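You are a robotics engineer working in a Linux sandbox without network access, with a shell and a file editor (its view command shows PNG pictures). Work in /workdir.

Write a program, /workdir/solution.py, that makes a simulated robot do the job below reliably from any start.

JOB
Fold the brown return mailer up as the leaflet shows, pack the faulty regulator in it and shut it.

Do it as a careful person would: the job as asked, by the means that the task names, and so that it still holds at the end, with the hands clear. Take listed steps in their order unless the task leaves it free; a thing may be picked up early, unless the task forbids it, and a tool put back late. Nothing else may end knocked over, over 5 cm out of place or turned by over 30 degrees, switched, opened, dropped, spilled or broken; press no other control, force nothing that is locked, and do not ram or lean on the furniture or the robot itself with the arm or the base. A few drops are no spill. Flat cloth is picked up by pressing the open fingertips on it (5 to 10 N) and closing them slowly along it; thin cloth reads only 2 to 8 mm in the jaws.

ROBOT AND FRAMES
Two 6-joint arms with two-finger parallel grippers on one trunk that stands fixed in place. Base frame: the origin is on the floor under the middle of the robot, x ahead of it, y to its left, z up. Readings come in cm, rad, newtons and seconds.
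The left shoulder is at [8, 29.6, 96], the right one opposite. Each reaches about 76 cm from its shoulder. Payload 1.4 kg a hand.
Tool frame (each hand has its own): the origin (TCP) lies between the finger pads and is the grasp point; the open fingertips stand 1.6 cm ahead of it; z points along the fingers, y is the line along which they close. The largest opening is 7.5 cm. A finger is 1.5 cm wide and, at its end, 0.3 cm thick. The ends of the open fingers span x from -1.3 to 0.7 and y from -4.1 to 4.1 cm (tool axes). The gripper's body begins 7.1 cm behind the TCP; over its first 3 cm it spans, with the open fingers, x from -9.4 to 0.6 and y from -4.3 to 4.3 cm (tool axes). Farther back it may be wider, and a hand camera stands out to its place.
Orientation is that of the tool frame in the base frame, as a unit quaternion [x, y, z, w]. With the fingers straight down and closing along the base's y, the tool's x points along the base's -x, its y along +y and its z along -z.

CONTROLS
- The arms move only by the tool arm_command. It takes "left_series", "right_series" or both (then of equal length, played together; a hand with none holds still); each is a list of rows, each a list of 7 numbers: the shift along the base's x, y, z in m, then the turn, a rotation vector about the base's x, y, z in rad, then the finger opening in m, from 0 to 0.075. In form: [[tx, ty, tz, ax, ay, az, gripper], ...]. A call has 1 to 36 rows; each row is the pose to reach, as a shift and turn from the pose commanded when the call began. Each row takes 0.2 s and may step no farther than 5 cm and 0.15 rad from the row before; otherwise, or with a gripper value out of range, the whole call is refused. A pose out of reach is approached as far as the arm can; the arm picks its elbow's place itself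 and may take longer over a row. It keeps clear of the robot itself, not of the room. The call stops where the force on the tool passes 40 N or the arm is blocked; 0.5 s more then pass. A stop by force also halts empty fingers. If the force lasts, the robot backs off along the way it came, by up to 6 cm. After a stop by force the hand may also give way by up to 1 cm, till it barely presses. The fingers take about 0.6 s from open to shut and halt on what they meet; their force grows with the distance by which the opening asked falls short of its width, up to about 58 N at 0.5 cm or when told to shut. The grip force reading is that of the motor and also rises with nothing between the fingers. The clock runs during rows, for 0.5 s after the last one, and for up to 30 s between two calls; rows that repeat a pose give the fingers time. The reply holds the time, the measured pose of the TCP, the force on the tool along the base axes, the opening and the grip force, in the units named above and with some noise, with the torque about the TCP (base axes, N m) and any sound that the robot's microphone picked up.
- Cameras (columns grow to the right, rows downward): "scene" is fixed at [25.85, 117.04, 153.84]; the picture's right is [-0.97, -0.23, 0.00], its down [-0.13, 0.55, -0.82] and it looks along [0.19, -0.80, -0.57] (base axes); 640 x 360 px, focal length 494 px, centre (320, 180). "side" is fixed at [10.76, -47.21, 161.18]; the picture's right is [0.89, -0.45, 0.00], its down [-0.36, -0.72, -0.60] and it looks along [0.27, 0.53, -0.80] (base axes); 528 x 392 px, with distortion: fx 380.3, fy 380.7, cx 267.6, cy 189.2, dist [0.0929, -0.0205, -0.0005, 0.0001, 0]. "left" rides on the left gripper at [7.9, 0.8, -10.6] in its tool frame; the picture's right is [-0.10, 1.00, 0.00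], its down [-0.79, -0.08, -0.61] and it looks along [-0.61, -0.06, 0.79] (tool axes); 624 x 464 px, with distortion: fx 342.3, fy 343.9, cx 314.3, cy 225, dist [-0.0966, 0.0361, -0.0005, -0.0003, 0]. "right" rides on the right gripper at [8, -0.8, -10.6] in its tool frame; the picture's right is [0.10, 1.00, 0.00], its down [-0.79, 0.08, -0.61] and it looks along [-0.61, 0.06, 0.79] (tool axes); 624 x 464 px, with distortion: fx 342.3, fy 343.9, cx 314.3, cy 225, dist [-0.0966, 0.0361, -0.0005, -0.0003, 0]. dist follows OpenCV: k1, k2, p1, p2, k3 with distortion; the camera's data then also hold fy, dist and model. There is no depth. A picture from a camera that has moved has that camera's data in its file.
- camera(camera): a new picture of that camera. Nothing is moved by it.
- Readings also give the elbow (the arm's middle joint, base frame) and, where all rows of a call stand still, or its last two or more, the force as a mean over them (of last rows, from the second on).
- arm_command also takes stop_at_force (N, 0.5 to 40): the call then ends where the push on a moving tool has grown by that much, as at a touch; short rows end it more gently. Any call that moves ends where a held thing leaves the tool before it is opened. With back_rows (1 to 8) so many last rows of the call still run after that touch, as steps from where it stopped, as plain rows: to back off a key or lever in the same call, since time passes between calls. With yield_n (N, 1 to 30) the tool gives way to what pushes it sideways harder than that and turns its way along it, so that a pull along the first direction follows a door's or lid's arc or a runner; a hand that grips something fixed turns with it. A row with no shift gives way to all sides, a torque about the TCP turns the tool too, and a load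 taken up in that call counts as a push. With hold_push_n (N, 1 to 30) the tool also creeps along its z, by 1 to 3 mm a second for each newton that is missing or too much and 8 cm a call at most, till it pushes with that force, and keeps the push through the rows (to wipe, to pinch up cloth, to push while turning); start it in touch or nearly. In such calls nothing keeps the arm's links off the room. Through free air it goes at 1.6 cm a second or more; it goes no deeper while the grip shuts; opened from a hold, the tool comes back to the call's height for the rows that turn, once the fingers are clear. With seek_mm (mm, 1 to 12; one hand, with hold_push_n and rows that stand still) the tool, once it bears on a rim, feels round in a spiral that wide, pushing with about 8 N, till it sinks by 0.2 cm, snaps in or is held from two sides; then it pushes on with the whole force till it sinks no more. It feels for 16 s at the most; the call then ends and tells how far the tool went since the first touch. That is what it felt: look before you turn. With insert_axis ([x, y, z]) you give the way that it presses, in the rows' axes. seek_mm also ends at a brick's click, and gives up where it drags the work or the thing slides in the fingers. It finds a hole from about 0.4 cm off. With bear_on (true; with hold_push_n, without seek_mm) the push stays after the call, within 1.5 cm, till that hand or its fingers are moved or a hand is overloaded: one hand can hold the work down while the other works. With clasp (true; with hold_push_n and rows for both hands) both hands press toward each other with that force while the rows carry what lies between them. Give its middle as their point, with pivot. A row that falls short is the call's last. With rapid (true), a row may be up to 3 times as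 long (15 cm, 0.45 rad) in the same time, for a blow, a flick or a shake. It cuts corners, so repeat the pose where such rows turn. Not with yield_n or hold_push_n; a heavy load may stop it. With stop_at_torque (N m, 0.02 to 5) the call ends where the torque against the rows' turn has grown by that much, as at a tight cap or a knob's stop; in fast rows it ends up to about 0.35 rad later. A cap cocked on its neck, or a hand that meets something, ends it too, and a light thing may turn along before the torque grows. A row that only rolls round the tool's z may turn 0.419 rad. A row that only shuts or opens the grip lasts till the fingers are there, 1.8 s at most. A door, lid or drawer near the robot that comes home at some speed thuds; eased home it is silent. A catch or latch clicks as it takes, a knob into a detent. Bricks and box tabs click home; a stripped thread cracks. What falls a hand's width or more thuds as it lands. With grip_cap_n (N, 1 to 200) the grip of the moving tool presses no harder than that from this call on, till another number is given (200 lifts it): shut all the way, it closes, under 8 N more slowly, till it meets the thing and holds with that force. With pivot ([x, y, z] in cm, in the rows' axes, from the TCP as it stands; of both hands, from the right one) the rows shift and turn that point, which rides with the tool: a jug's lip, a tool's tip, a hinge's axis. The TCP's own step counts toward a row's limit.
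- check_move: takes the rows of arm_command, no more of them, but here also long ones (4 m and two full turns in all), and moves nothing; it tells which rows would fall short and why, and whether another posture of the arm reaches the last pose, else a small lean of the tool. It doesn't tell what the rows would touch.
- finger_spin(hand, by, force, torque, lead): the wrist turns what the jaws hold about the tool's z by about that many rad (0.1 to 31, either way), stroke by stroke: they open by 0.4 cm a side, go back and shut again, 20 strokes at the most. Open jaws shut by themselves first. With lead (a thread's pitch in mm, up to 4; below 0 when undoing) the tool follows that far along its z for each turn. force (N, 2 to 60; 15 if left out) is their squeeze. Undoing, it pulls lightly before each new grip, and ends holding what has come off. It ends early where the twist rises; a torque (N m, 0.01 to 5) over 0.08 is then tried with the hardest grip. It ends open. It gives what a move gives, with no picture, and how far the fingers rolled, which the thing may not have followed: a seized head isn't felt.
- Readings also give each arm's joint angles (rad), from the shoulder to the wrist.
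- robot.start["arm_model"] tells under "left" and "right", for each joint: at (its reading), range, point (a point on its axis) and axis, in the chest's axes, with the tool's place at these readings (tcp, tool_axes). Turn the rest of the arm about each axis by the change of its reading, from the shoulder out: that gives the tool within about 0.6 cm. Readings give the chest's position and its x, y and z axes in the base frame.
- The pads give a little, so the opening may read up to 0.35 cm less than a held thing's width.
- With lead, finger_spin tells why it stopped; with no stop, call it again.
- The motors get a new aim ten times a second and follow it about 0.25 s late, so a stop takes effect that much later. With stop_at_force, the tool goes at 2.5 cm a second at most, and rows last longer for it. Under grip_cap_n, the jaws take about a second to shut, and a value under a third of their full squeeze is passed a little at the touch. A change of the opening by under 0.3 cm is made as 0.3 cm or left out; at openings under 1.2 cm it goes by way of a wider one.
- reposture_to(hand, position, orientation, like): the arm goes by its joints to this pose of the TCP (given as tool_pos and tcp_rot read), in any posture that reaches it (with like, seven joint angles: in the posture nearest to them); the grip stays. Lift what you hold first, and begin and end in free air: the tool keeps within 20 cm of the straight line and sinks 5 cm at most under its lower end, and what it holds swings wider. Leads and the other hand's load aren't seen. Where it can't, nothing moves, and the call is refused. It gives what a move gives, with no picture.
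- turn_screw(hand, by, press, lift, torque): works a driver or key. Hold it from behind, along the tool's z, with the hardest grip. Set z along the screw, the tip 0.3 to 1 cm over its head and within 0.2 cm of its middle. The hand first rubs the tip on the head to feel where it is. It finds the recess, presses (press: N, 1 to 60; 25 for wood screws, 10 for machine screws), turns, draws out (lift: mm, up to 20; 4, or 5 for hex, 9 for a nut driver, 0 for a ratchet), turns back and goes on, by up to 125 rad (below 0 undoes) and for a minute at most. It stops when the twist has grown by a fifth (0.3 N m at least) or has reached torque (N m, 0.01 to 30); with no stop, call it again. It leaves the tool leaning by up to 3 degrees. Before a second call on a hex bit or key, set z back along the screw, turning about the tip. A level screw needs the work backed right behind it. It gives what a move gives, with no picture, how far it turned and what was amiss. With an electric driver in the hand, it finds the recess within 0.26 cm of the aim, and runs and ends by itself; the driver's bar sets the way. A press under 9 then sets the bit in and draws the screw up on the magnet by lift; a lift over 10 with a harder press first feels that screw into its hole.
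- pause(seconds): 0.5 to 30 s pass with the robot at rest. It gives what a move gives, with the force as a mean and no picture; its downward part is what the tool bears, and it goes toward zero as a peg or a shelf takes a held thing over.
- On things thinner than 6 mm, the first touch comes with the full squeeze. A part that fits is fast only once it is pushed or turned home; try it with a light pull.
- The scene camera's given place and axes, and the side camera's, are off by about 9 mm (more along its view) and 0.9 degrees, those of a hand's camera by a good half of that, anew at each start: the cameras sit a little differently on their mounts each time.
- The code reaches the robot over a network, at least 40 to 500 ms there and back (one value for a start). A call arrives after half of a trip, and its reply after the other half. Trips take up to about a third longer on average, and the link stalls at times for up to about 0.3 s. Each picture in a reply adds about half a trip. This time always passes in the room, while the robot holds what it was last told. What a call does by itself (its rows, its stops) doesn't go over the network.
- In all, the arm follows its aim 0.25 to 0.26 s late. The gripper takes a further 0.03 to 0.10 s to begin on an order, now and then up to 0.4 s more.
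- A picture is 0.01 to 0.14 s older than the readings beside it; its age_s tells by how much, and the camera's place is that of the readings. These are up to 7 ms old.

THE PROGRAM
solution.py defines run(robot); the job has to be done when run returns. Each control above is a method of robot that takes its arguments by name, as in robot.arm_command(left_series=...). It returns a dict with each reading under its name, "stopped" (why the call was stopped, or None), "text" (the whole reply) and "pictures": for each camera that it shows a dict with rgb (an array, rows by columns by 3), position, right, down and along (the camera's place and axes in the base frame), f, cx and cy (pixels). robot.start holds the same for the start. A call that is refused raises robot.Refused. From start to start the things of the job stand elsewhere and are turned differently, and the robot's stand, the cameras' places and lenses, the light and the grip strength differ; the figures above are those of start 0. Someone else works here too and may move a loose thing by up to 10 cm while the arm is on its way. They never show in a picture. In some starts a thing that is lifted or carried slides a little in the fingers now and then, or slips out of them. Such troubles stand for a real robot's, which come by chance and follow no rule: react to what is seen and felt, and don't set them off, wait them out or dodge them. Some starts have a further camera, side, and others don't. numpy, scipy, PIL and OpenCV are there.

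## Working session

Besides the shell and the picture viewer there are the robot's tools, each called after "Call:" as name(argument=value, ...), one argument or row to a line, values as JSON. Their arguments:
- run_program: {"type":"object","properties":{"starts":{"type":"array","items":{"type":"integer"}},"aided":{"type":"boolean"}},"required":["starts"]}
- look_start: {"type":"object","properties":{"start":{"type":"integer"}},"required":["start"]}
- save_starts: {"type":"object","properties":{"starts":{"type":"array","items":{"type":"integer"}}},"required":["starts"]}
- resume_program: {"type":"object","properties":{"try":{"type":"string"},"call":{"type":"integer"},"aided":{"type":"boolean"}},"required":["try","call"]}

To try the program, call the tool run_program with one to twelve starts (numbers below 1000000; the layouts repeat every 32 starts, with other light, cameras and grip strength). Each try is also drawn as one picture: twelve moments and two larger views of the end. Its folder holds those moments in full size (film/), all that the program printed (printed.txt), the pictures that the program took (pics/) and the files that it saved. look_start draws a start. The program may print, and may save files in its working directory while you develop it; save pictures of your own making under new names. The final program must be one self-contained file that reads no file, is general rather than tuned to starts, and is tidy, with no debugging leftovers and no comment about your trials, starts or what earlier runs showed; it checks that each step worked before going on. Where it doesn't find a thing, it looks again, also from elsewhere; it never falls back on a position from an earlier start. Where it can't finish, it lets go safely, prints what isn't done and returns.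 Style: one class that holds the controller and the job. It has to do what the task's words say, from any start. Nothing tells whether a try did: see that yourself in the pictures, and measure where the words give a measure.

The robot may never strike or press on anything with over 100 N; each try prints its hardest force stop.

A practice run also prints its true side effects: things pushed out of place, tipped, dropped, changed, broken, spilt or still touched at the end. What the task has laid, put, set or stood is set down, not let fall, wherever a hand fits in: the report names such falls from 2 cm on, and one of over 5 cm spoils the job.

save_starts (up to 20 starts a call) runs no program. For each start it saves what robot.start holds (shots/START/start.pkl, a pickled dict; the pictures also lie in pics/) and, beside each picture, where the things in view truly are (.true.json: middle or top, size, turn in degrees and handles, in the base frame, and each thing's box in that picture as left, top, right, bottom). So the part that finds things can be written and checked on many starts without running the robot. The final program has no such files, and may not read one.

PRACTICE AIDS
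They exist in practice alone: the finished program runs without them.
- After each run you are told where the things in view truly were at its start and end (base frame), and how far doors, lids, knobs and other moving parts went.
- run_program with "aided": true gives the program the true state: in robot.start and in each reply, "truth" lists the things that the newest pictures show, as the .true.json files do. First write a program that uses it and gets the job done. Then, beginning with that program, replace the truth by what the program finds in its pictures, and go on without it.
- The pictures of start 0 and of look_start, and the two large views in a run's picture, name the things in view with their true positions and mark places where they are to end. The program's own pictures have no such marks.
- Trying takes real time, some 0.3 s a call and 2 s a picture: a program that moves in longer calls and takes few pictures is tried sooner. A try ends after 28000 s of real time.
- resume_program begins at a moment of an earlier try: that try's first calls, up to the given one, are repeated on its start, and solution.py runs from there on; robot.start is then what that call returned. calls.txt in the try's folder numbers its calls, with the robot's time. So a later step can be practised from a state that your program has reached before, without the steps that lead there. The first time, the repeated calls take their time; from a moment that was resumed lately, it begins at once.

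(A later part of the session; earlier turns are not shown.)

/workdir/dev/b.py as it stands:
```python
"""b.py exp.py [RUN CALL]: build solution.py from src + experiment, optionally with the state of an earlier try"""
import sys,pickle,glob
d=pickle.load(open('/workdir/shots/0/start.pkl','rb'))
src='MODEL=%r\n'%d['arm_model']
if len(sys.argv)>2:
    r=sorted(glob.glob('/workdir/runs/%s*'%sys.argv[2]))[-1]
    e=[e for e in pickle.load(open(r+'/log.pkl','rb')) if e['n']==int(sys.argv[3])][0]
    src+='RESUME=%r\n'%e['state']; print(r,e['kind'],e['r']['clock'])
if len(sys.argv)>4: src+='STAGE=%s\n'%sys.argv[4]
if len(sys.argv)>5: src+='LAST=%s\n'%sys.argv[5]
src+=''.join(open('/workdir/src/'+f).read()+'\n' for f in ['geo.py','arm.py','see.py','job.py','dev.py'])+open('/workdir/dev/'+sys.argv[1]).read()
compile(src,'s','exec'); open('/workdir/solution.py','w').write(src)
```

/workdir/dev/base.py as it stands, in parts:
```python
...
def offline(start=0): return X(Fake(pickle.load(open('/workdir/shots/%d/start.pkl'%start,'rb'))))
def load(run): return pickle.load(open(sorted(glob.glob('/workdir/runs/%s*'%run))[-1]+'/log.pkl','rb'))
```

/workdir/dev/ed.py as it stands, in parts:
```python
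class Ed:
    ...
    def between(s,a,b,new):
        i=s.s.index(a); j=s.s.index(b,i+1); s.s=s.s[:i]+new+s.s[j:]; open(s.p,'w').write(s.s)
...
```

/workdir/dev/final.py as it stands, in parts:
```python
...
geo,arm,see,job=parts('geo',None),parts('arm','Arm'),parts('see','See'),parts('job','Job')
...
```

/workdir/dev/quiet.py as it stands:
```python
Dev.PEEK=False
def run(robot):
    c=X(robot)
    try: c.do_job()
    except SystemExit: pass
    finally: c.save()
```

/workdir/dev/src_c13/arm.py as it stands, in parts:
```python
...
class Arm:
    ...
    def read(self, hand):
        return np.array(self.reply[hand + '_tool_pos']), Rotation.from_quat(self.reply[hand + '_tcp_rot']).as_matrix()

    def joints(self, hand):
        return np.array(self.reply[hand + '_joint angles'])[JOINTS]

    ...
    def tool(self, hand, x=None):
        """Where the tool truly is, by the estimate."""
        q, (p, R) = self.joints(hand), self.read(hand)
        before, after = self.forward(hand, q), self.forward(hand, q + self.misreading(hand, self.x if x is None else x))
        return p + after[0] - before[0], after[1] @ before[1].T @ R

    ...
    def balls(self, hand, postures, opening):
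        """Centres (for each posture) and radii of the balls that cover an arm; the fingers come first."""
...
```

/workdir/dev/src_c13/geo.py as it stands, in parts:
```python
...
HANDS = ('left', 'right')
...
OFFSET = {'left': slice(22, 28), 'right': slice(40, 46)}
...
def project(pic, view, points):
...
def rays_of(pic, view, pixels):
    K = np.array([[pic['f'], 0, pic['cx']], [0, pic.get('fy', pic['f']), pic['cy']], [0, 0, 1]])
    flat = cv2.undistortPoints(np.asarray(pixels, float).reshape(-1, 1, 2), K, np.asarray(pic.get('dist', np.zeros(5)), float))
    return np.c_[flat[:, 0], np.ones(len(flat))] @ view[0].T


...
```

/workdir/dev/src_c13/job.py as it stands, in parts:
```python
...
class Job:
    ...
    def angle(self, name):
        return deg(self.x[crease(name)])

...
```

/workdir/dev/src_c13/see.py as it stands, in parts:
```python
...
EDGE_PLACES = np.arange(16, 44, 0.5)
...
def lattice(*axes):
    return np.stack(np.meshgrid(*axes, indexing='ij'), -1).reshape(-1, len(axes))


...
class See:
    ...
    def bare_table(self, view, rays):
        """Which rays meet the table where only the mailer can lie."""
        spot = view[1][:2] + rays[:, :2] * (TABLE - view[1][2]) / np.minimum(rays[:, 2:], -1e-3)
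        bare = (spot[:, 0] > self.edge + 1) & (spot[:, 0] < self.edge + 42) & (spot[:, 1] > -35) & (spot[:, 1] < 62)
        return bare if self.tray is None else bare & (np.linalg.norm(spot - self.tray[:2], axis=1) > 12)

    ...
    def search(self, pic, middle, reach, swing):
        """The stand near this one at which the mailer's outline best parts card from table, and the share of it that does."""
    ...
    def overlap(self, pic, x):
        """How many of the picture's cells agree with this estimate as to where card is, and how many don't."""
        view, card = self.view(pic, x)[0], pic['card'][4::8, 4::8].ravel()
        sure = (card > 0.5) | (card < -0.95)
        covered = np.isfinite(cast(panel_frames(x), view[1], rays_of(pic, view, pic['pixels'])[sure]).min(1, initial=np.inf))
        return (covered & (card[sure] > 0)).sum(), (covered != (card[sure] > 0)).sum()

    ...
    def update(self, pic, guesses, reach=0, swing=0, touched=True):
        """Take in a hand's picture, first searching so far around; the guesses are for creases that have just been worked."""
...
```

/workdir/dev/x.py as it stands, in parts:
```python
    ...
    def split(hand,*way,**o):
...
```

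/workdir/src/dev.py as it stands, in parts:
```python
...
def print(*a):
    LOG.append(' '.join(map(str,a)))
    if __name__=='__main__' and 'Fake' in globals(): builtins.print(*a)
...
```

```bash
cd /workdir && cat src/see.py
```

```text
PLAY_SIZE = rad(np.array([.15, .15, .15, .4, .5, .5]))
CAMERA, SIGHT = np.array([8, 0, -10.6]), unit([-0.35, 0, 0.94])
EDGE_PLACES = np.arange(16, 44, 0.5)
LABEL_HEIGHT = TABLE + 3.1
FINGER_CORNER = np.array([[0.7, -3.87, 1.4], [0.7, 3.87, 1.4]])


def lattice(*axes):
    return np.stack(np.meshgrid(*axes, indexing='ij'), -1).reshape(-1, len(axes))


def sample(image, pixels):
    """The image at these pixels (rows by columns by 2), 0 outside it."""
    return cv2.remap(image, *np.moveaxis(pixels.astype(np.float32), -1, 0), cv2.INTER_LINEAR)


def find_fingertip(rgb, pixel, reach=36, zoom=4):
    """The topmost point of the dark finger near this pixel, if the ground behind it is bright."""
    u, v = np.round(pixel).astype(int)
    patch = rgb[v - reach:v + reach + 10, u - reach:u + reach, 0].astype(np.float32)
    patch = cv2.resize(patch, None, fx=zoom, fy=zoom, interpolation=cv2.INTER_CUBIC)
    ground, finger = np.median(patch[:reach * zoom // 2]), np.percentile(patch[-10 * zoom:], 15)
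    if ground < finger * 1.6 + 15:
        return None
    mask = (patch < (ground + finger) / 2).astype(np.uint8)
    mask = cv2.morphologyEx(mask, cv2.MORPH_OPEN, cv2.getStructuringElement(cv2.MORPH_ELLIPSE, (15, 15)))
    count, labels, stats, _ = cv2.connectedComponentsWithStats(mask)
    if count < 2:
        return None
    ys, xs = np.nonzero(labels == 1 + stats[1:, 4].argmax())
    if ys.min() < 2:
        return None
    return np.array([xs[ys < ys.min() + 3 * zoom].mean() + .5, ys.min()]) / zoom - .5 + (u - reach, v - reach)


class See:
    def start_estimate(self):
        self.x = np.zeros(STATES)
        spread = np.full(STATES, rad(0.1))
        self.x[2], spread[:3] = TABLE + CARD / 2, 0.05
        for hand in HANDS:
            spread[OFFSET[hand]], spread[PLAY[hand]] = rad(np.array([.6, .6, .8, 2, 2, 2])), PLAY_SIZE
            spread[MOUNT[hand]] = [.3, .3, .3, .008, .008, .008]
        self.P, self.before = np.diag(spread ** 2), self.x.copy()
        self.seen_from = {hand: self.joints(hand) for hand in HANDS}
        self.edge, self.edge_votes, self.grey = 22.0, np.zeros(len(EDGE_PLACES)), {}
        self.tray, self.regulator, self.fixed = None, None, []

    def expect(self, index, value, spread):
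        """Forget what was known of these states and take a new guess."""
        index = np.atleast_1d(np.arange(STATES)[index])
        self.P[index, :] = self.P[:, index] = 0
        self.P[index, index] = np.square(spread)
        if value is not None:
            self.x[index] = value

    def loosen(self, index, spread):
        self.P[index, index] += np.square(spread)

    def view(self, pic, x=None):
        """Turn and place of a picture's camera, and its shift and turn for each state."""
        hand, x, J = pic['camera'], self.x if x is None else x, np.zeros((6, STATES))
        if hand not in HANDS:
            return given_view(pic), J
        (R, t), (p0, R0), (p1, R1) = given_view(pic), self.read(hand), self.tool(hand, x)
        mount = x[MOUNT[hand]]
        t = p1 + R1 @ (R0.T @ (t - p0) + mount[:3])
        _, _, axes, points = self.forward(hand, self.joints(hand) + self.misreading(hand, x))
        J[:, OFFSET[hand]] = J[:, PLAY[hand]] = np.vstack([np.cross(axes, t - points).T, axes.T])
        J[:, MOUNT[hand]] = np.kron(np.eye(2), R1)
        return (R1 @ rotv(mount[3:]) @ R0.T @ R, t), J

    def bare_table(self, view, rays):
        """Which rays meet the table where only the mailer can lie."""
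        spot = view[1][:2] + rays[:, :2] * (TABLE - view[1][2]) / np.minimum(rays[:, 2:], -1e-3)
        bare = (spot[:, 0] > self.edge + 1) & (spot[:, 0] < self.edge + 42) & (spot[:, 1] > -35) & (spot[:, 1] < 62)
        return bare if self.tray is None else bare & (np.linalg.norm(spot - self.tray[:2], axis=1) > 12)

    def develop(self, camera, pic):
        """Add maps of how brown and how bright each pixel is, where an arm hides things, and what is surely card (1) or not (-1)."""
        pic = dict(pic, camera=camera)
        height, width = pic['rgb'].shape[:2]
        smooth = cv2.GaussianBlur(pic['rgb'].astype(np.float32), (0, 0), 0.7) + 6
        brown, bright = np.log(smooth[..., 0] / smooth[..., 2]), np.log(smooth.mean(2))
        view, pixels = self.view(pic)[0], lattice(np.arange(4, height, 8), np.arange(4, width, 8))[:, ::-1]
        rays = rays_of(pic, view, pixels)
        bare = self.bare_table(view, rays)
        bright -= np.percentile(bright, 85)
        tint, light = brown[4::8, 4::8].ravel(), bright[4::8, 4::8].ravel()
        table = bare & (light > -0.6) & (tint < self.grey.get(camera, 9) + 0.15)
        if table.sum() > 100:
            self.grey[camera] = np.median(tint[table & (tint < np.percentile(tint[table], 20) + 0.12)])
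        brown -= self.grey.get(camera, 0.2)
        hidden = ((bright < -0.72) & (brown < 0.18)) | (bright < -1.45)
        hidden = cv2.dilate(cv2.morphologyEx(hidden.astype(np.uint8), cv2.MORPH_OPEN, np.ones((7, 7), np.uint8)), np.ones((5, 5), np.uint8))
        for hand in HANDS:
            centres, radii = self.balls(hand, self.joints(hand)[None] + self.x[OFFSET[hand]], 0)
            for centre, radius in zip(centres[0, -6:], radii[-6:]):
                depth = (centre - view[1]) @ view[0][:, 2]
                if hand != camera and depth > 8:
                    cv2.circle(hidden, np.round(project(pic, view, centre)).astype(int), int(radius * pic['f'] / depth), 1, -1)
        bare = cv2.resize(bare.reshape(-1, len(range(4, width, 8))).astype(np.float32), (width, height))
        card = np.minimum(np.clip((brown - 0.19) / 0.1, -1, 1), bare) * (1 - hidden)
        return dict(pic, brown=brown, bright=bright, hidden=hidden.astype(np.float32), card=card, pixels=pixels)

    def search(self, pic, middle, reach, swing):
        """The stand near this one at which the mailer's outline best parts card from table, and the share of it that does."""
        view, x = self.view(pic)[0], self.x.copy()
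        for step, turn, gap in ((2, 8, 1.3), (0.5, 2, 0.6)):
            x[STAND] = middle
            frames = panel_frames(x)
            inside, outside = (carry(frames, RIM_PANEL, RIM_POINT + side * gap * RIM_NORMAL) for side in (-1, 1))
            clear = np.flatnonzero(np.isinf(cast(frames, view[1], outside - view[1]).min(1)))[::3]
            probes = np.vstack([inside[clear], outside[clear]])
            flat = (probes[:, :2] - middle[:2]) @ rotv(middle[2] * UP)[:2, :2]
            changes = lattice(*(np.arange(-most, most + 0.01, by) for most, by in ((reach, step), (reach, step), (swing, turn))))
            stands, scores = middle + changes * (1, 1, rad(1)), []
            for some in np.array_split(stands, len(stands) // 2000 + 1):
                points = np.dstack([stood(some, flat), np.tile(probes[:, 2], (len(some), 1))])
                scores.append(sample(pic['card'], project(pic, view, points)) @ np.repeat([0.5, -0.5], len(clear)) / len(clear))
            scores = np.concatenate(scores)
            best = (scores - 0.002 * np.linalg.norm(changes / (step, step, turn), axis=1)).argmax()
            middle, reach, swing = stands[best], 2, 8
        return middle, scores[best]

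    def overlap(self, pic, x):
        """How many of the picture's cells agree with this estimate as to where card is, and how many don't."""
        view, card = self.view(pic, x)[0], pic['card'][4::8, 4::8].ravel()
        sure = (card > 0.5) | (card < -0.95)
        covered = np.isfinite(cast(panel_frames(x), view[1], rays_of(pic, view, pic['pixels'])[sure]).min(1, initial=np.inf))
        return (covered & (card[sure] > 0)).sum(), (covered != (card[sure] > 0)).sum()

    def edge_model(self, pic, view, frames, x):
        """The edges that should show: panel, point on the blank, way across in the picture, and what lies either side."""
        count = len(RIM_PANEL)
        panel, fold, face = np.tile(RIM_PANEL, 2), np.tile(RIM_FOLD, 2), np.repeat([1., -1.], count)
        local, outward = np.tile(RIM_POINT, (2, 1)) + face[:, None] * UP * CARD / 2, np.tile(RIM_NORMAL, (2, 1))
        point, out = carry(frames, panel, local), carry(frames, panel, outward, False)
        normal = frames[0][panel, :, 2] * face[:, None]
        sight = unit(view[1] - point)
        face_shows = (normal * sight).sum(1) > 0.08
        pixel = project(pic, view, point)
        height, width = pic['rgb'].shape[:2]
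        depth = (point - view[1]) @ view[0][:, 2]
        cut_width = (out * sight).sum(1) * CARD * pic['f'] / np.maximum(depth, 1)
        keep = np.where(face_shows, (cut_width < 0.7) | (cut_width > 1.5), cut_width > 0.7)
        keep &= ~fold | ((face < 0) & (x[5 + panel] > rad(55)))
        keep &= (depth > 3) & (np.abs(pixel - (width / 2, height / 2)) < (width / 2 - 4, height / 2 - 4)).all(1)
        panel, fold, local, point, out, normal, pixel, face_shows, cut_width = (
            a[keep] for a in (panel, fold, local, point, out, normal, pixel, face_shows, cut_width))
        along = project(pic, view, point + 0.02 * np.cross(normal, out)) - pixel
        across = unit(along[:, ::-1] * (1, -1) + 1e-12)
        inward = np.where(face_shows[:, None], out, normal)
        across *= np.sign(((pixel - project(pic, view, point - 0.02 * inward)) * across).sum(1))[:, None]
        hits = cast(frames, view[1], point - view[1])
        hits[np.arange(len(panel)), panel] = np.inf
        seen = hits.min(1, initial=np.inf) > 0.995
        backed = np.zeros(len(panel), bool)
        for reach in (1.5, 4) if len(panel) else ():
            rays = rays_of(pic, view, pixel + reach * across)
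            backed |= np.isfinite(cast(frames, view[1], rays).min(1)) | ~self.bare_table(view, rays)
        # kind 0: face | table, 1: face | cut, 2: cut | table, 3: cut | other, 4: face | other
        both = face_shows & (cut_width > 1.5)
        kind = np.where(fold, 4 * (both | backed), np.where(both, 1, np.where(face_shows, 4 * backed, 2 + backed)))
        return panel[seen], local[seen], pixel[seen], across[seen], kind[seen]

    def edge_rows(self, pic, view, J_view, frames, x, panel, local, across):
        """The edges' pixels, and how far each state moves them across."""
        point = carry(frames, panel, local)
        pixel = project(pic, view, point)
        slope = np.stack([((project(pic, view, point + e * 1e-3) - pixel) * across).sum(1) for e in np.eye(3)], 1) * 1e3
        J = -np.c_[slope, np.cross(point - view[1], slope)] @ J_view
        J[:, POSE] = np.c_[slope, np.cross(point - x[:3], slope)]
        every = np.arange(1, len(PANELS))
        axes, pivots = carry(frames, every, AXIS[1:], False), carry(frames, every, PIVOT[1:])
        J[:, CREASES] = CHAIN[panel] * (np.cross(axes, point[:, None] - pivots) * slope[:, None]).sum(2)
        return pixel, J

    def edge_strength(self, pic, pixel, across, kind, offsets):
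        """How much the picture looks like each edge at these offsets across it (0 to 1), and where it is hidden."""
        def at(name, shift):
            pixels = pixel[:, None] + (offsets + shift)[None, :, None] * across[:, None]
            return sample(pic[name], np.clip(pixels, 0, np.array(pic[name].shape[::-1]) - 1))
        fades, lightens = at('brown', -1.5) - at('brown', 1.5), at('bright', 1.2) - at('bright', -1.2)
        bare, card = np.clip((0.35 - at('brown', 3.5)) / 0.15, 0, 1), np.clip((at('brown', -3) - 0.12) / 0.12, 0, 1)
        strength = np.choose(kind[:, None], [fades / 0.25 * bare * card, -lightens / 0.4 * card,
                                             (lightens / 0.5 + np.maximum(fades, 0) / 0.6) * bare,
                                             lightens / 0.4, np.hypot(lightens, fades) / 0.3 * card])
        hidden = np.maximum(at('hidden', -2), at('hidden', 2)) > 0.1
        return np.where(hidden, 0, np.tanh(np.maximum(strength, 0))), hidden

    def edges_found(self, pic, x, slack):
        """For each point of an edge that should show, how strongly it does so within this many pixels."""
        _, _, *edges = self.edge_model(pic, self.view(pic, x)[0], panel_frames(x), x)
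        if not len(edges[0]):
            return np.zeros(0)
        strength, hidden = self.edge_strength(pic, *edges, np.arange(-slack, slack + 1.))
        return strength.max(1)[~hidden.any(1)]

    def fit(self, pic, x, rounds=(24, 16, 10, 6, 4, 3)):
        """Pull the estimate, beginning at x, onto the picture's edges."""
        x, prior = x.copy(), np.linalg.inv(self.P)
        information = prior
        for widest in rounds:
            (view, J_view), frames = self.view(pic, x), panel_frames(x)
            panel, local, pixel, across, kind = self.edge_model(pic, view, frames, x)
            if len(panel) < 5:
                break
            _, J = self.edge_rows(pic, view, J_view, frames, x, panel, local, across)
            reach = np.clip(3 * np.sqrt(((J @ self.P) * J).sum(1)), 3, widest)
            offsets = np.arange(-widest - .5, widest + .6, 0.5)
            strength, _ = self.edge_strength(pic, pixel, across, kind, offsets)
            a, b, c = strength[:, :-2], strength[:, 1:-1], strength[:, 2:]
            peak = np.where((b >= a) & (b > c) & (b > 0.2) & (np.abs(offsets[1:-1]) <= reach[:, None]), b, 0)
            where = offsets[1:-1] + 0.25 * np.clip((a - c) / np.minimum(a - 2 * b + c, -1e-6), -1, 1)
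            change = np.zeros(STATES)
            for share in (0.6, 0.4, 0.3, 0.25):
                width = np.maximum(reach * share, 0.9)
                miss = where - (J @ change)[:, None]
                vote = peak ** 2 * np.exp(-0.5 * (miss / width[:, None]) ** 2)
                total = vote.sum(1) + 1e-9
                weight = total / (total + 0.15) / (1.6 * width) ** 2
                information = prior + J.T @ (J * weight[:, None])
                change = np.linalg.solve(information, J.T @ (weight * (vote * where).sum(1) / total) - prior @ (x - self.x))
            x += change
        return x, information

    def seat_camera(self, hand, pic):
        """Refine the camera's seat by where the open fingertips show."""
        def pixels(x):
            p, R = self.tool(hand, x)
            return project(pic, self.view(pic, x)[0], p + FINGER_CORNER @ R.T)
        expected = pixels(self.x)
        found = [find_fingertip(pic['rgb'], pixel) for pixel in expected]
        if any(tip is None for tip in found):
            return False
        H = np.zeros((4, STATES))
        for i in range(STATES)[MOUNT[hand]]:
            H[:, i] = (pixels(self.x + 1e-4 * np.eye(STATES)[i]) - expected).ravel() / 1e-4
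        miss, S = (np.array(found) - expected).ravel(), H @ self.P @ H.T + 1.5 ** 2 * np.eye(4)
        if miss @ np.linalg.solve(S, miss) > 20:
            return False
        gain = np.linalg.solve(S, H @ self.P).T
        self.x, self.P = self.x + gain @ miss, self.P - gain @ H @ self.P
        return True

    def moved_on(self, hand):
        """The joints' play is only partly what it was at the last look."""
        q = self.joints(hand)
        kept = np.ones(STATES)
        kept[PLAY[hand]] = 0.85 * np.exp(-np.linalg.norm(q - self.seen_from[hand]) / 0.8)
        self.seen_from[hand] = q
        self.x, self.P = self.x * kept, self.P * np.outer(kept, kept)
        self.P[PLAY[hand], PLAY[hand]] += np.diag((1 - kept[PLAY[hand]] ** 2) * PLAY_SIZE ** 2)

    def support(self, pic, x, names, angles):
        """How well the picture bears out the estimate x with these creases at these angles."""
        x = x.copy()
        x[[crease(name) for name in names]] = rad(angles)
        return (self.edges_found(pic, x, 5) - 0.3).sum() - 0.3 * self.overlap(pic, x)[1]

    def scan(self, pic, x, name, guess):
        """Try a crease at the angles about and between its former one and the one expected, with some favour for that."""
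        low, high = sorted((guess, deg(self.before[crease(name)])))
        angles = np.r_[guess, np.arange(low - 16, high + 17, 3 if name in ('back', 'lid') else 5)]
        return rad(max(angles, key=lambda angle: self.support(pic, x, [name], angle) - min(((angle - guess) / 8) ** 2, 8)))

    def likeliest(self, pic, names):
        """The angles of these creases, anywhere from flat to upright, that explain the picture best."""
        cases = lattice(*[np.linspace(0, 90, count) for count in ([19], [10, 7], [10, 4, 5])[len(names) - 1]])
        changes = np.abs(cases - deg(self.x[[crease(name) for name in names]])).mean(1)
        scores = [self.support(pic, self.x, names, angles) for angles in cases] - changes / 20
        return dict(zip(names, cases[scores.argmax()]))

    def track(self, pic, guesses, stand, least=0):
        """Fit the estimate to a hand's picture, beginning at this stand; False if that doesn't come out right."""
        before, begin = (self.x.copy(), self.P.copy()), self.x.copy()
        begin[STAND] += change_of(self.x[STAND], stand)
        if guesses:
            begin[STAND] = self.fit(pic, begin)[0][STAND]
        for name, guess in guesses.items():
            begin[crease(name)] = self.scan(pic, begin, name, guess)
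            self.expect(crease(name), begin[crease(name)], rad(5))
        x, information = self.fit(pic, begin)
        self.surprise = (x - self.x) @ np.linalg.solve(self.P, x - self.x)  # DEV
        if (x - self.x) @ np.linalg.solve(self.P, x - self.x) > 40:
            self.expect(STAND, begin[STAND], (1.5, 1.5, rad(4)))
            x, information = self.fit(pic, begin)
        (right, wrong), edges = self.overlap(pic, x), self.edges_found(pic, x, 2)
        share = ((edges > 0.3).sum() + 5) / (len(edges) + 7)
        self.seen = right, wrong, 100 * share, len(edges)  # DEV
        good = share > (0.42 if wrong < 40 + 0.2 * right else 0.53) and right >= least and wrong < 80 + right
        self.x, self.P = (x, np.linalg.inv(information)) if good else before
        return good

    def update(self, pic, guesses, reach=0, swing=0, touched=True):
        """Take in a hand's picture, first searching so far around; the guesses are for creases that have just been worked."""
        self.moved_on(pic['camera'])
        if touched:
            self.loosen(STAND, vec(0.3, 0.3, rad(1)))
            self.loosen(np.arange(STATES)[CREASES], np.where(np.abs(self.x[CREASES]) > 0.1, rad(1), rad(0.1)))
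        for name in self.fixed:
            self.expect(crease(name), rad(90), rad(1))
        for name, guess in guesses.items():
            self.expect(crease(name), rad(guess), rad(20))
        if not reach and self.track(pic, guesses, self.x[STAND]):
            return True
        stand, score = self.search(pic, self.x[STAND], reach or 12, swing or 32)
        self.found = stand * (1, 1, 57.3), score  # DEV
        return score > (0.3 if swing > 90 else 0.1) and self.track(pic, guesses, stand, 150)

    def picture(self, camera):
        """A picture is older than the readings beside it, so the arm comes to rest first."""
        self.wait(0.6)
        self.call('camera', camera=camera)
        return self.develop(camera, self.reply['pictures'][camera])

    def look(self, hand, **guesses):
        found = self.update(self.picture(hand), guesses)
        self.compare(hand, guesses)  # DEV
        if not found:
            raise Hitch('the mailer is not as expected')

    def look_from_afar(self, hand, target, distance=34, swing=0, pitch=8, roll=0):
        """Point a hand's camera at a place, as nearly from this side and distance as the arm can."""
        out = target[:2] - self.arm[hand]['point'][0, :2]
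        changes = lattice([0, -20, 20, -40, 40], np.arange(0, 50, 7), [0, -15, 15], [0, -5, 5, 10])
        views = changes[np.argsort(np.linalg.norm(changes / (2, 1, 1, 0.4), axis=1))] + (swing, pitch, roll, distance)
        R = np.array([down(deg(np.arctan2(out[1], out[0])) + view[0], *view[1:3]) for view in views])
        p = target - R @ CAMERA - views[:, 3:] * (R @ SIGHT)
        q, margin = self.inverse(hand, p, R)
        usable = np.flatnonzero((margin > 0.2) & (self.clearance(hand, q, 7.5) > 3))
        if not len(usable):
            raise Hitch('no place to look from')
        self.travel(hand, (*self.aim_for(hand, p[usable[0]], R[usable[0]], np.zeros(3), np.zeros(3)), 7.5))
        return self.picture(hand)

    def note_table_edge(self, pic):
        """Count for each x of EDGE_PLACES along how much of it the picture shows table ahead and something else behind."""
        spots = lattice(EDGE_PLACES, np.arange(-36, 56), [TABLE]).reshape(len(EDGE_PLACES), -1, 3)
        table = np.clip((0.25 - pic['brown']) / 0.1, -1, 1) * (1 - pic['hidden'])
        ahead, behind = (sample(table, project(pic, self.view(pic)[0], spots + (shift, 0, 0))) for shift in (1, -1))
        clear = inland((spots[..., :2] - self.x[:2]) @ rotv(self.x[5] * UP)[:2, :2]) == 0
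        self.edge_votes += (np.maximum(np.minimum(ahead, -behind), 0) * clear).sum(1)
        if self.tray is None and self.edge_votes.max() > 5:
            self.edge = EDGE_PLACES[np.convolve(self.edge_votes, [1, 2, 3, 2, 1], 'same').argmax()]

    def find_label(self, pic):
        """The regulator's middle and the way of its axis, by the red label on its top; None if that doesn't show."""
        red, green, blue = np.moveaxis(np.log(cv2.GaussianBlur(pic['rgb'].astype(np.float32), (0, 0), 1) + 6), -1, 0)
        mask = cv2.morphologyEx((red + blue - 2 * green > 0.25).astype(np.uint8), cv2.MORPH_CLOSE, np.ones((5, 5), np.uint8))
        count, labels, stats, _ = cv2.connectedComponentsWithStats(mask)
        view = self.view(pic)[0]
        for i in 1 + np.argsort(-stats[1:, 4])[:8]:
            rays = rays_of(pic, view, np.argwhere(labels == i)[:, ::-1])
            spots = view[1][:2] + rays[:, :2] * (LABEL_HEIGHT - view[1][2]) / np.minimum(rays[:, 2:], -1e-3)
            middle, (variances, axes) = spots.mean(0), np.linalg.eigh(np.cov(spots.T, bias=True))
            width, length = np.sqrt(12 * np.maximum(variances, 0))
            self.label = width, length  # DEV
            if self.edge < middle[0] < self.edge + 48 and abs(middle[1]) < 55 and 0.7 < width < 2 and 1.5 < length < 3.2:
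                return np.r_[middle, np.arctan2(axes[1, 1], axes[0, 1])]
        return None
```

```bash
cd /workdir && python3 dev/ov.py 102_start89 187 192 195 201; cat dev/ov.py dev/base.py
```

```text
"""ov.py RUN n...: picture with the estimate's edges, and the card map against the model"""
exec(open('/workdir/dev/base.py').read())
from PIL import Image
L=load(sys.argv[1]); c=offline(21); out=[]
for n in map(int,sys.argv[2:]):
    e=[e for e in L if e['n']==n][0]; c.__dict__.update(pickle.loads(e['state'])); c.reply=e['r']
    pic=c.develop(e['cam'],e['pic']); view=c.view(pic)[0]; im=pic['rgb'].copy()
    _,_,px,_,kind=c.edge_model(pic,view,panel_frames(c.x),c.x)
    for p in px: cv2.circle(im,tuple(np.round(p).astype(int).tolist()),1,(0,0,255),-1)
    card=pic['card'][4::8,4::8].ravel(); cov=np.isfinite(cast(panel_frames(c.x),view[1],rays_of(pic,view,pic['pixels'])).min(1))
    for p,k,v in zip(pic['pixels'],card,cov):
        if abs(k)>.5 and (k>0)!=v: cv2.circle(im,tuple(p.tolist()),2,(255,0,0) if k>0 else (0,255,0),-1)
    cv2.putText(im,str(n),(5,20),0,.7,(255,255,0),2); out.append(im)
while len(out)%2 and len(out)>1: out.append(out[0]*0)
Image.fromarray(np.vstack([np.hstack(out[i:i+2]) for i in range(0,len(out),2)])).save('/workdir/dev/m.png')
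import pickle,sys,glob
_d=pickle.load(open('/workdir/shots/0/start.pkl','rb')); MODEL=_d['arm_model']
for _f in ['geo.py','arm.py','see.py','job.py','dev.py']: exec(open('/workdir/src/'+_f).read())
class Fake:
    Refused=KeyError
    def __init__(s,d): s.start=d
def offline(start=0): return X(Fake(pickle.load(open('/workdir/shots/%d/start.pkl'%start,'rb'))))
def load(run): return pickle.load(open(sorted(glob.glob('/workdir/runs/%s*'%run))[-1]+'/log.pkl','rb'))
```

View /workdir/dev/m.png

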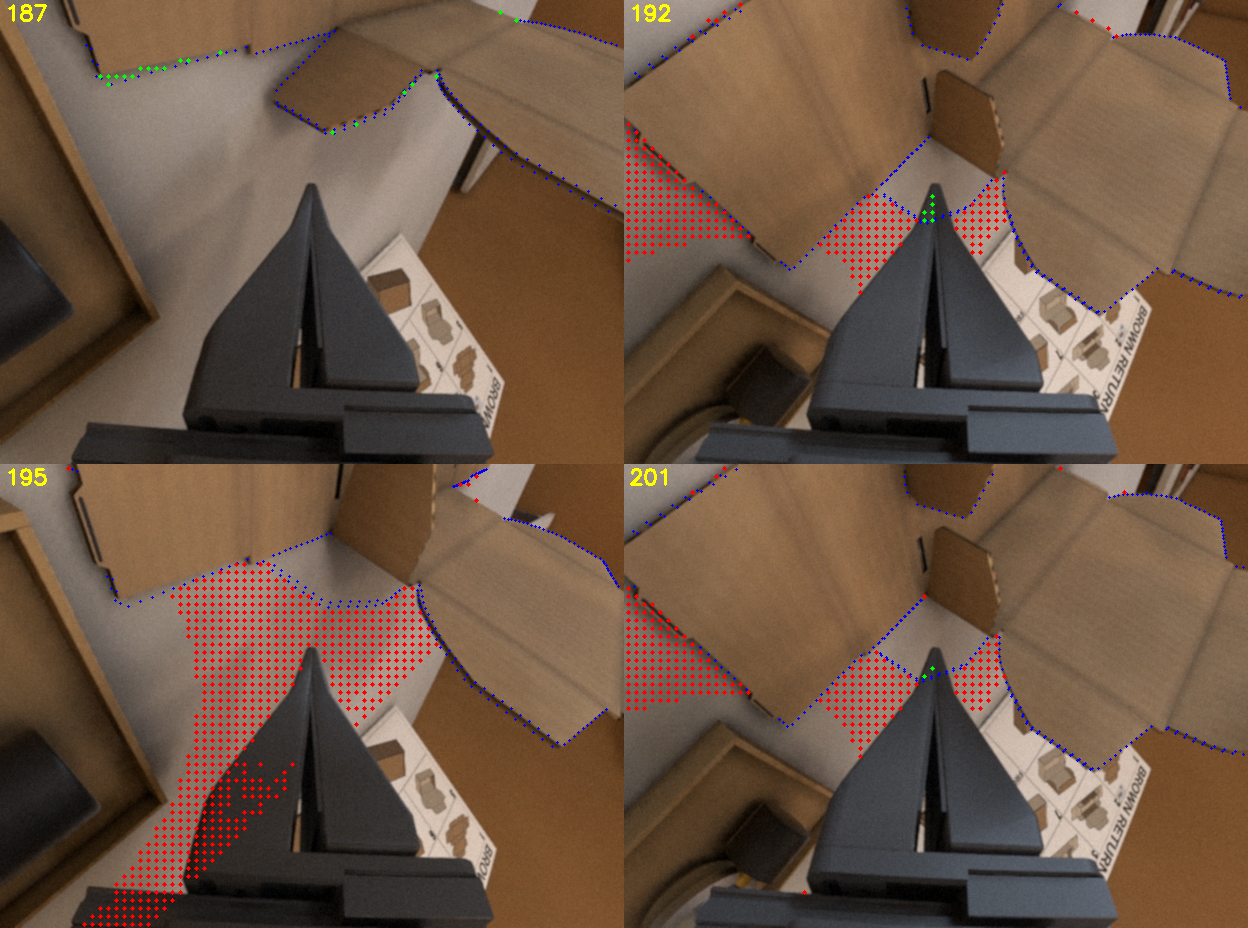

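```bash
cd /workdir && cat > dev/grey.py <<'E'
exec(open('/workdir/dev/base.py').read())
import builtins
for d in sorted(glob.glob('/workdir/runs/*')):
    k=int(d.split('/')[-1].split('_')[0])
    if k<int(sys.argv[1]): continue
    try: L=pickle.load(open(d+'/log.pkl','rb'))
    except Exception: continue
    G={'left':[],'right':[]}
    for e in L:
        if e['kind']=='pic' and e['cam'] in G and e['tag']!='peek':
            g=pickle.loads(e['state'])['grey'].get(e['cam'])
            if g is not None: G[e['cam']].append(g)
    s=d.split('/')[-1]
    for c,g in G.items():
        if len(g)>5: s+='  %s n%d first %.2f  min %.2f p10 %.2f med %.2f p90 %.2f max %.2f'%(c[0],len(g),g[0],min(g),*np.percentile(g,[10,50,90]),max(g))
    if len(G['left'])>20: builtins.print(s)
    if 'start89' in d: builtins.print(np.array(G['right']))
    del L
E
timeout 560 python3 dev/grey.py 94
```

```text
094_start34  l n43 first 0.20  min 0.10 p10 0.13 med 0.17 p90 0.20 max 0.23  r n47 first 0.21  min 0.11 p10 0.17 med 0.21 p90 0.31 max 0.34
094_start46  l n40 first 0.17  min 0.12 p10 0.14 med 0.16 p90 0.17 max 0.18  r n46 first 0.11  min 0.11 p10 0.14 med 0.16 p90 0.19 max 0.19
094_start47  l n32 first 0.11  min 0.06 p10 0.07 med 0.11 p90 0.12 max 0.21  r n39 first 0.18  min 0.11 p10 0.16 med 0.20 p90 0.24 max 0.30
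094_start52  l n43 first 0.14  min 0.11 p10 0.11 med 0.14 p90 0.16 max 0.19  r n45 first 0.16  min 0.14 p10 0.15 med 0.18 p90 0.20 max 0.22
094_start55  l n42 first 0.12  min 0.08 p10 0.10 med 0.12 p90 0.14 max 0.16  r n70 first 0.14  min 0.12 p10 0.13 med 0.17 p90 0.19 max 0.20
094_start63  l n45 first 0.26  min 0.20 p10 0.22 med 0.25 p90 0.27 max 0.32  r n40 first 0.19  min 0.16 p10 0.16 med 0.19 p90 0.24 max 0.27
100_start78  l n41 first 0.12  min 0.08 p10 0.09 med 0.13 p90 0.15 max 0.16  r n47 first 0.13  min 0.12 p10 0.13 med 0.15 p90 0.17 max 0.18
101_start79  l n52 first 0.20  min 0.17 p10 0.18 med 0.20 p90 0.21 max 0.28  r n56 first 0.19  min 0.18 p10 0.19 med 0.21 p90 0.25 max 0.27
101_start80  l n41 first 0.24  min 0.19 p10 0.21 med 0.24 p90 0.26 max 0.27  r n47 first 0.20  min 0.15 p10 0.17 med 0.22 p90 0.25 max 0.27
101_start81  l n40 first 0.22  min 0.20 p10 0.21 med 0.22 p90 0.23 max 0.24  r n46 first 0.20  min 0.20 p10 0.21 med 0.21 p90 0.22 max 0.23
101_start82  l n40 first 0.15  min 0.09 p10 0.11 med 0.15 p90 0.16 max 0.18  r n46 first 0.15  min 0.12 p10 0.14 med 0.16 p90 0.18 max 0.19
101_start83  l n43 first 0.16  min 0.08 p10 0.12 med 0.16 p90 0.17 max 0.18  r n48 first 0.13  min 0.07 p10 0.08 med 0.13 p90 0.14 max 0.15
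101_start84  l n41 first 0.24  min 0.10 p10 0.22 med 0.24 p90 0.26 max 0.27  r n45 first 0.20  min 0.19 p10 0.20 med 0.23 p90 0.25 max 0.26
102_start85  l n37 first 0.21  min 0.17 p10 0.19 med 0.21 p90 0.24 max 0.24  r n43 first 0.27  min 0.24 p10 0.25 med 0.28 p90 0.30 max 0.31
102_start86  l n41 first 0.16  min 0.14 p10 0.15 med 0.16 p90 0.18 max 0.19  r n47 first 0.16  min 0.15 p10 0.16 med 0.17 p90 0.19 max 0.20
102_start87  l n40 first 0.15  min 0.13 p10 0.13 med 0.15 p90 0.17 max 0.21  r n46 first 0.20  min 0.19 p10 0.19 med 0.21 p90 0.24 max 0.26
102_start88  l n37 first 0.24  min 0.21 p10 0.23 med 0.24 p90 0.25 max 0.26  r n43 first 0.24  min 0.22 p10 0.22 med 0.24 p90 0.25 max 0.26
102_start89  l n21 first 0.16  min 0.13 p10 0.14 med 0.16 p90 0.18 max 0.21  r n28 first 0.19  min -0.07 p10 -0.06 med 0.17 p90 0.20 max 0.22
[ 0.19  0.17  0.14  0.14  0.2   0.17  0.18  0.17  0.19  0.2   0.17  0.19  0.19  0.19  0.18  0.19  0.22  0.19  0.17  0.16  0.22 -0.07 -0.07 -0.06 -0.06 -0.06 -0.06 -0.06]
102_start90  l n40 first 0.28  min 0.21 p10 0.23 med 0.27 p90 0.29 max 0.31  r n46 first 0.17  min 0.17 p10 0.17 med 0.19 p90 0.22 max 0.23
```

```bash
cd /workdir && grep -n "grey" src/*.py dev/final.py | cut -c1-120; sed -n '/def tool/,/def [a-z_]*(self.*:$/p' src/arm.py | head -20; cat > /tmp/e.py <<'E'
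exec(open('/workdir/dev/ed.py').read())
see("self.edge, self.edge_votes, self.grey = 22.0, np.zeros(len(EDGE_PLACES)), {}","self.edge, self.edge_votes, self.tints = 22.0, np.zeros(len(EDGE_PLACES)), {}")
see.between("    def develop(","    def search(",'''    def table_tint(self, camera, tints):
        """The table's tint, from these of what may be table; it can't be far from what this camera's other pictures told."""
        known = self.tints.setdefault(camera, [])
        tints = tints[tints < np.median(known or [9]) + 0.15]
        if len(tints) > 100:
            known.append(np.median(tints[tints < np.percentile(tints, 20) + 0.12]))
        usual = np.median(known or [0.2])
        return np.clip(known[-1], usual - 0.05, usual + 0.05) if len(tints) > 100 else usual

    def on_gripper(self, hand, view, rays):
        """Which rays of a hand's camera end on or between its own fingers."""
        p, R = self.tool(hand, self.x)
        origin, ways = (view[1] - p) @ R, rays @ R
        spots = origin + ways * origin[0] / np.maximum(-ways[:, :1], 1e-3)
        return (spots[:, 2] < 2.5) & (np.abs(spots[:, 1]) < self.reply[hand + '_width'] / 2 + 4)

    def develop(self, camera, pic):
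        """Add maps of how brown and how bright each pixel is, where an arm hides things, and what is surely card (1) or not (-1)."""
        pic = dict(pic, camera=camera)
        height, width = pic['rgb'].shape[:2]
        smooth = cv2.GaussianBlur(pic['rgb'].astype(np.float32), (0, 0), 0.7) + 6
        brown, bright = np.log(smooth[..., 0] / smooth[..., 2]), np.log(smooth.mean(2))
        view, pixels = self.view(pic)[0], lattice(np.arange(4, height, 8), np.arange(4, width, 8))[:, ::-1]
        rays = rays_of(pic, view, pixels)
        bare = self.bare_table(view, rays)
        bright -= np.percentile(bright, 85)
        table = bare & (bright[4::8, 4::8].ravel() > -0.6)
        if camera in HANDS:
            table &= ~self.on_gripper(camera, view, rays)
        brown -= self.table_tint(camera, brown[4::8, 4::8].ravel()[table])
        hidden = ((bright < -0.72) & (brown < 0.18)) | (bright < -1.45)
        hidden = cv2.dilate(cv2.morphologyEx(hidden.astype(np.uint8), cv2.MORPH_OPEN, np.ones((7, 7), np.uint8)), np.ones((5, 5), np.uint8))
        for hand in HANDS:
            centres, radii = self.balls(hand, self.joints(hand)[None] + self.x[OFFSET[hand]], 0)
            for centre, radius in zip(centres[0, -6:], radii[-6:]):
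                depth = (centre - view[1]) @ view[0][:, 2]
                if hand != camera and depth > 8:
                    cv2.circle(hidden, np.round(project(pic, view, centre)).astype(int), int(radius * pic['f'] / depth), 1, -1)
        bare = cv2.resize(bare.reshape(-1, len(range(4, width, 8))).astype(np.float32), (width, height))
        card = np.minimum(np.clip((brown - 0.19) / 0.1, -1, 1), bare) * (1 - hidden)
        return dict(pic, brown=brown, bright=bright, hidden=hidden.astype(np.float32), card=card, pixels=pixels)

''')
job("""                print('   not yet', task, [round(self.angle(name)) for name in creases])  # DEV
""","""                print('   not yet', task, [round(self.angle(name)) for name in creases])  # DEV
                upset = self.attempt > 0
""")
E
cat dev/ed.py; python3 /tmp/e.py; sed -n '/def table_tint/,/def search/p' src/see.py | tail -8
cat > dev/grey.py <<'E'
"""grey.py FIRST: replay the table tint over logged pictures; count cells that disagree with the logged estimate, old against new"""
exec(open('/workdir/dev/base.py').read())
import builtins
c=offline(21)
for d in sorted(glob.glob('/workdir/runs/*')):
    k=int(d.split('/')[-1].split('_')[0])
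    if k<int(sys.argv[1]): continue
    try: L=pickle.load(open(d+'/log.pkl','rb'))
    except Exception: continue
    tints={}; W=[]; G={'left':[],'right':[]}
    for e in L:
        if e['kind']=='pic' and e['cam'] in G and e['tag']!='peek':
            st=pickle.loads(e['state']); c.__dict__.update(st); c.reply=e['r']; c.tints=tints
            c.table_tint=lambda cam,t: (G[cam].append(See.table_tint(c,cam,t)),G[cam][-1])[1]
            new=c.overlap(c.develop(e['cam'],e['pic']),c.x)[1]
            c.table_tint=lambda cam,t: st['grey'].get(cam,.2)
            W.append((c.overlap(c.develop(e['cam'],e['pic']),c.x)[1],new,e['n']))
    if len(W)<30: continue
    W=np.array(W); dd=W[:,1]-W[:,0]
    builtins.print(d.split('/')[-1],*['%s %.2f %.2f %.2f'%(h[0],min(g),np.median(g),max(g)) for h,g in G.items()],'wrong old %.0f new %.0f'%(W[:,0].mean(),W[:,1].mean()),'worst',W[dd.argmax()],'best',W[dd.argmin()])
    del L
E
timeout 570 python3 dev/grey.py 94
```

```text
src/see.py:46:        self.edge, self.edge_votes, self.grey = 22.0, np.zeros(len(EDGE_PLACES)), {}
src/see.py:90:        table = bare & (light > -0.6) & (tint < self.grey.get(camera, 9) + 0.15)
src/see.py:92:            self.grey[camera] = np.median(tint[table & (tint < np.percentile(tint[table], 20) + 0.12)])
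src/see.py:93:        brown -= self.grey.get(camera, 0.2)
    def tool(self, hand, x=None):
        """Where the tool truly is, by the estimate."""
        q, (p, R) = self.joints(hand), self.read(hand)
        before, after = self.forward(hand, q), self.forward(hand, q + self.misreading(hand, self.x if x is None else x))
        return p + after[0] - before[0], after[1] @ before[1].T @ R

    def aim_for(self, hand, p, R, point, push):
class Ed:
    def __init__(s,f): s.p='/workdir/src/'+f+'.py'; s.s=open(s.p).read()
    def __call__(s,a,b):
        assert s.s.count(a)==1,(s.s.count(a),a); s.s=s.s.replace(a,b); open(s.p,'w').write(s.s)
    def between(s,a,b,new):
        i=s.s.index(a); j=s.s.index(b,i+1); s.s=s.s[:i]+new+s.s[j:]; open(s.p,'w').write(s.s)
job,see,arm,geo,dev=map(Ed,'job see arm geo dev'.split())
                depth = (centre - view[1]) @ view[0][:, 2]
                if hand != camera and depth > 8:
                    cv2.circle(hidden, np.round(project(pic, view, centre)).astype(int), int(radius * pic['f'] / depth), 1, -1)
        bare = cv2.resize(bare.reshape(-1, len(range(4, width, 8))).astype(np.float32), (width, height))
        card = np.minimum(np.clip((brown - 0.19) / 0.1, -1, 1), bare) * (1 - hidden)
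        return dict(pic, brown=brown, bright=bright, hidden=hidden.astype(np.float32), card=card, pixels=pixels)

    def search(self, pic, middle, reach, swing):
094_start34 l 0.12 0.17 0.22 r 0.14 0.23 0.30 wrong old 49 new 46 worst [ 34  42 345] best [225 117 282]
094_start46 l 0.12 0.16 0.18 r 0.13 0.17 0.19 wrong old 23 new 23 worst [ 56  58 336] best [18 16 25]
094_start47 l 0.06 0.11 0.16 r 0.16 0.21 0.26 wrong old 40 new 38 worst [ 17  36 205] best [ 60  31 462]
094_start52 l 0.10 0.14 0.19 r 0.14 0.18 0.23 wrong old 22 new 22 worst [ 21  26 389] best [ 98  84 341]
094_start55 l 0.07 0.12 0.17 r 0.12 0.17 0.21 wrong old 28 new 27 worst [  8  13 236] best [148 138 361]
094_start63 l 0.21 0.25 0.31 r 0.15 0.19 0.26 wrong old 33 new 33 worst [ 91 108 332] best [256 250  29]
100_start78 l 0.08 0.13 0.16 r 0.12 0.16 0.20 wrong old 27 new 26 worst [664 666  32] best [43 34 25]
101_start79 l 0.16 0.20 0.25 r 0.18 0.21 0.26 wrong old 19 new 19 worst [ 12  15 239] best [ 33  29 325]
101_start80 l 0.19 0.23 0.26 r 0.17 0.23 0.28 wrong old 34 new 34 worst [122 125 121] best [ 52  43 235]
101_start81 l 0.20 0.22 0.25 r 0.20 0.22 0.25 wrong old 20 new 20 worst [34 38 25] best [174 145 315]
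101_start82 l 0.10 0.14 0.19 r 0.12 0.17 0.19 wrong old 30 new 29 worst [79 84 14] best [108  96  49]
101_start83 l 0.11 0.15 0.18 r 0.08 0.13 0.15 wrong old 28 new 28 worst [ 67  76 372] best [ 45  29 107]
101_start84 l 0.19 0.24 0.27 r 0.20 0.23 0.27 wrong old 23 new 23 worst [ 21  34 320] best [119 105 316]
102_start85 l 0.16 0.21 0.24 r 0.24 0.29 0.32 wrong old 25 new 24 worst [ 69  73 279] best [321 313  29]
102_start86 l 0.14 0.16 0.19 r 0.15 0.17 0.21 wrong old 28 new 27 worst [ 10  13 204] best [24 11 22]
102_start87 l 0.12 0.15 0.21 r 0.19 0.22 0.26 wrong old 24 new 24 worst [ 20  22 311] best [138 122 326]
102_start88 l 0.20 0.24 0.26 r 0.22 0.24 0.26 wrong old 24 new 24 worst [19 22 73] best [19 16 63]
102_start89 l 0.12 0.16 0.21 r 0.13 0.19 0.22 wrong old 103 new 51 worst [17 25 22] best [694  86 204]
102_start90 l 0.23 0.27 0.31 r 0.17 0.21 0.23 wrong old 25 new 24 worst [ 9 12 89] best [ 38  29 109]
```

```bash
cd /workdir && python3 dev/b.py quiet.py
```

```text
(no output)
```

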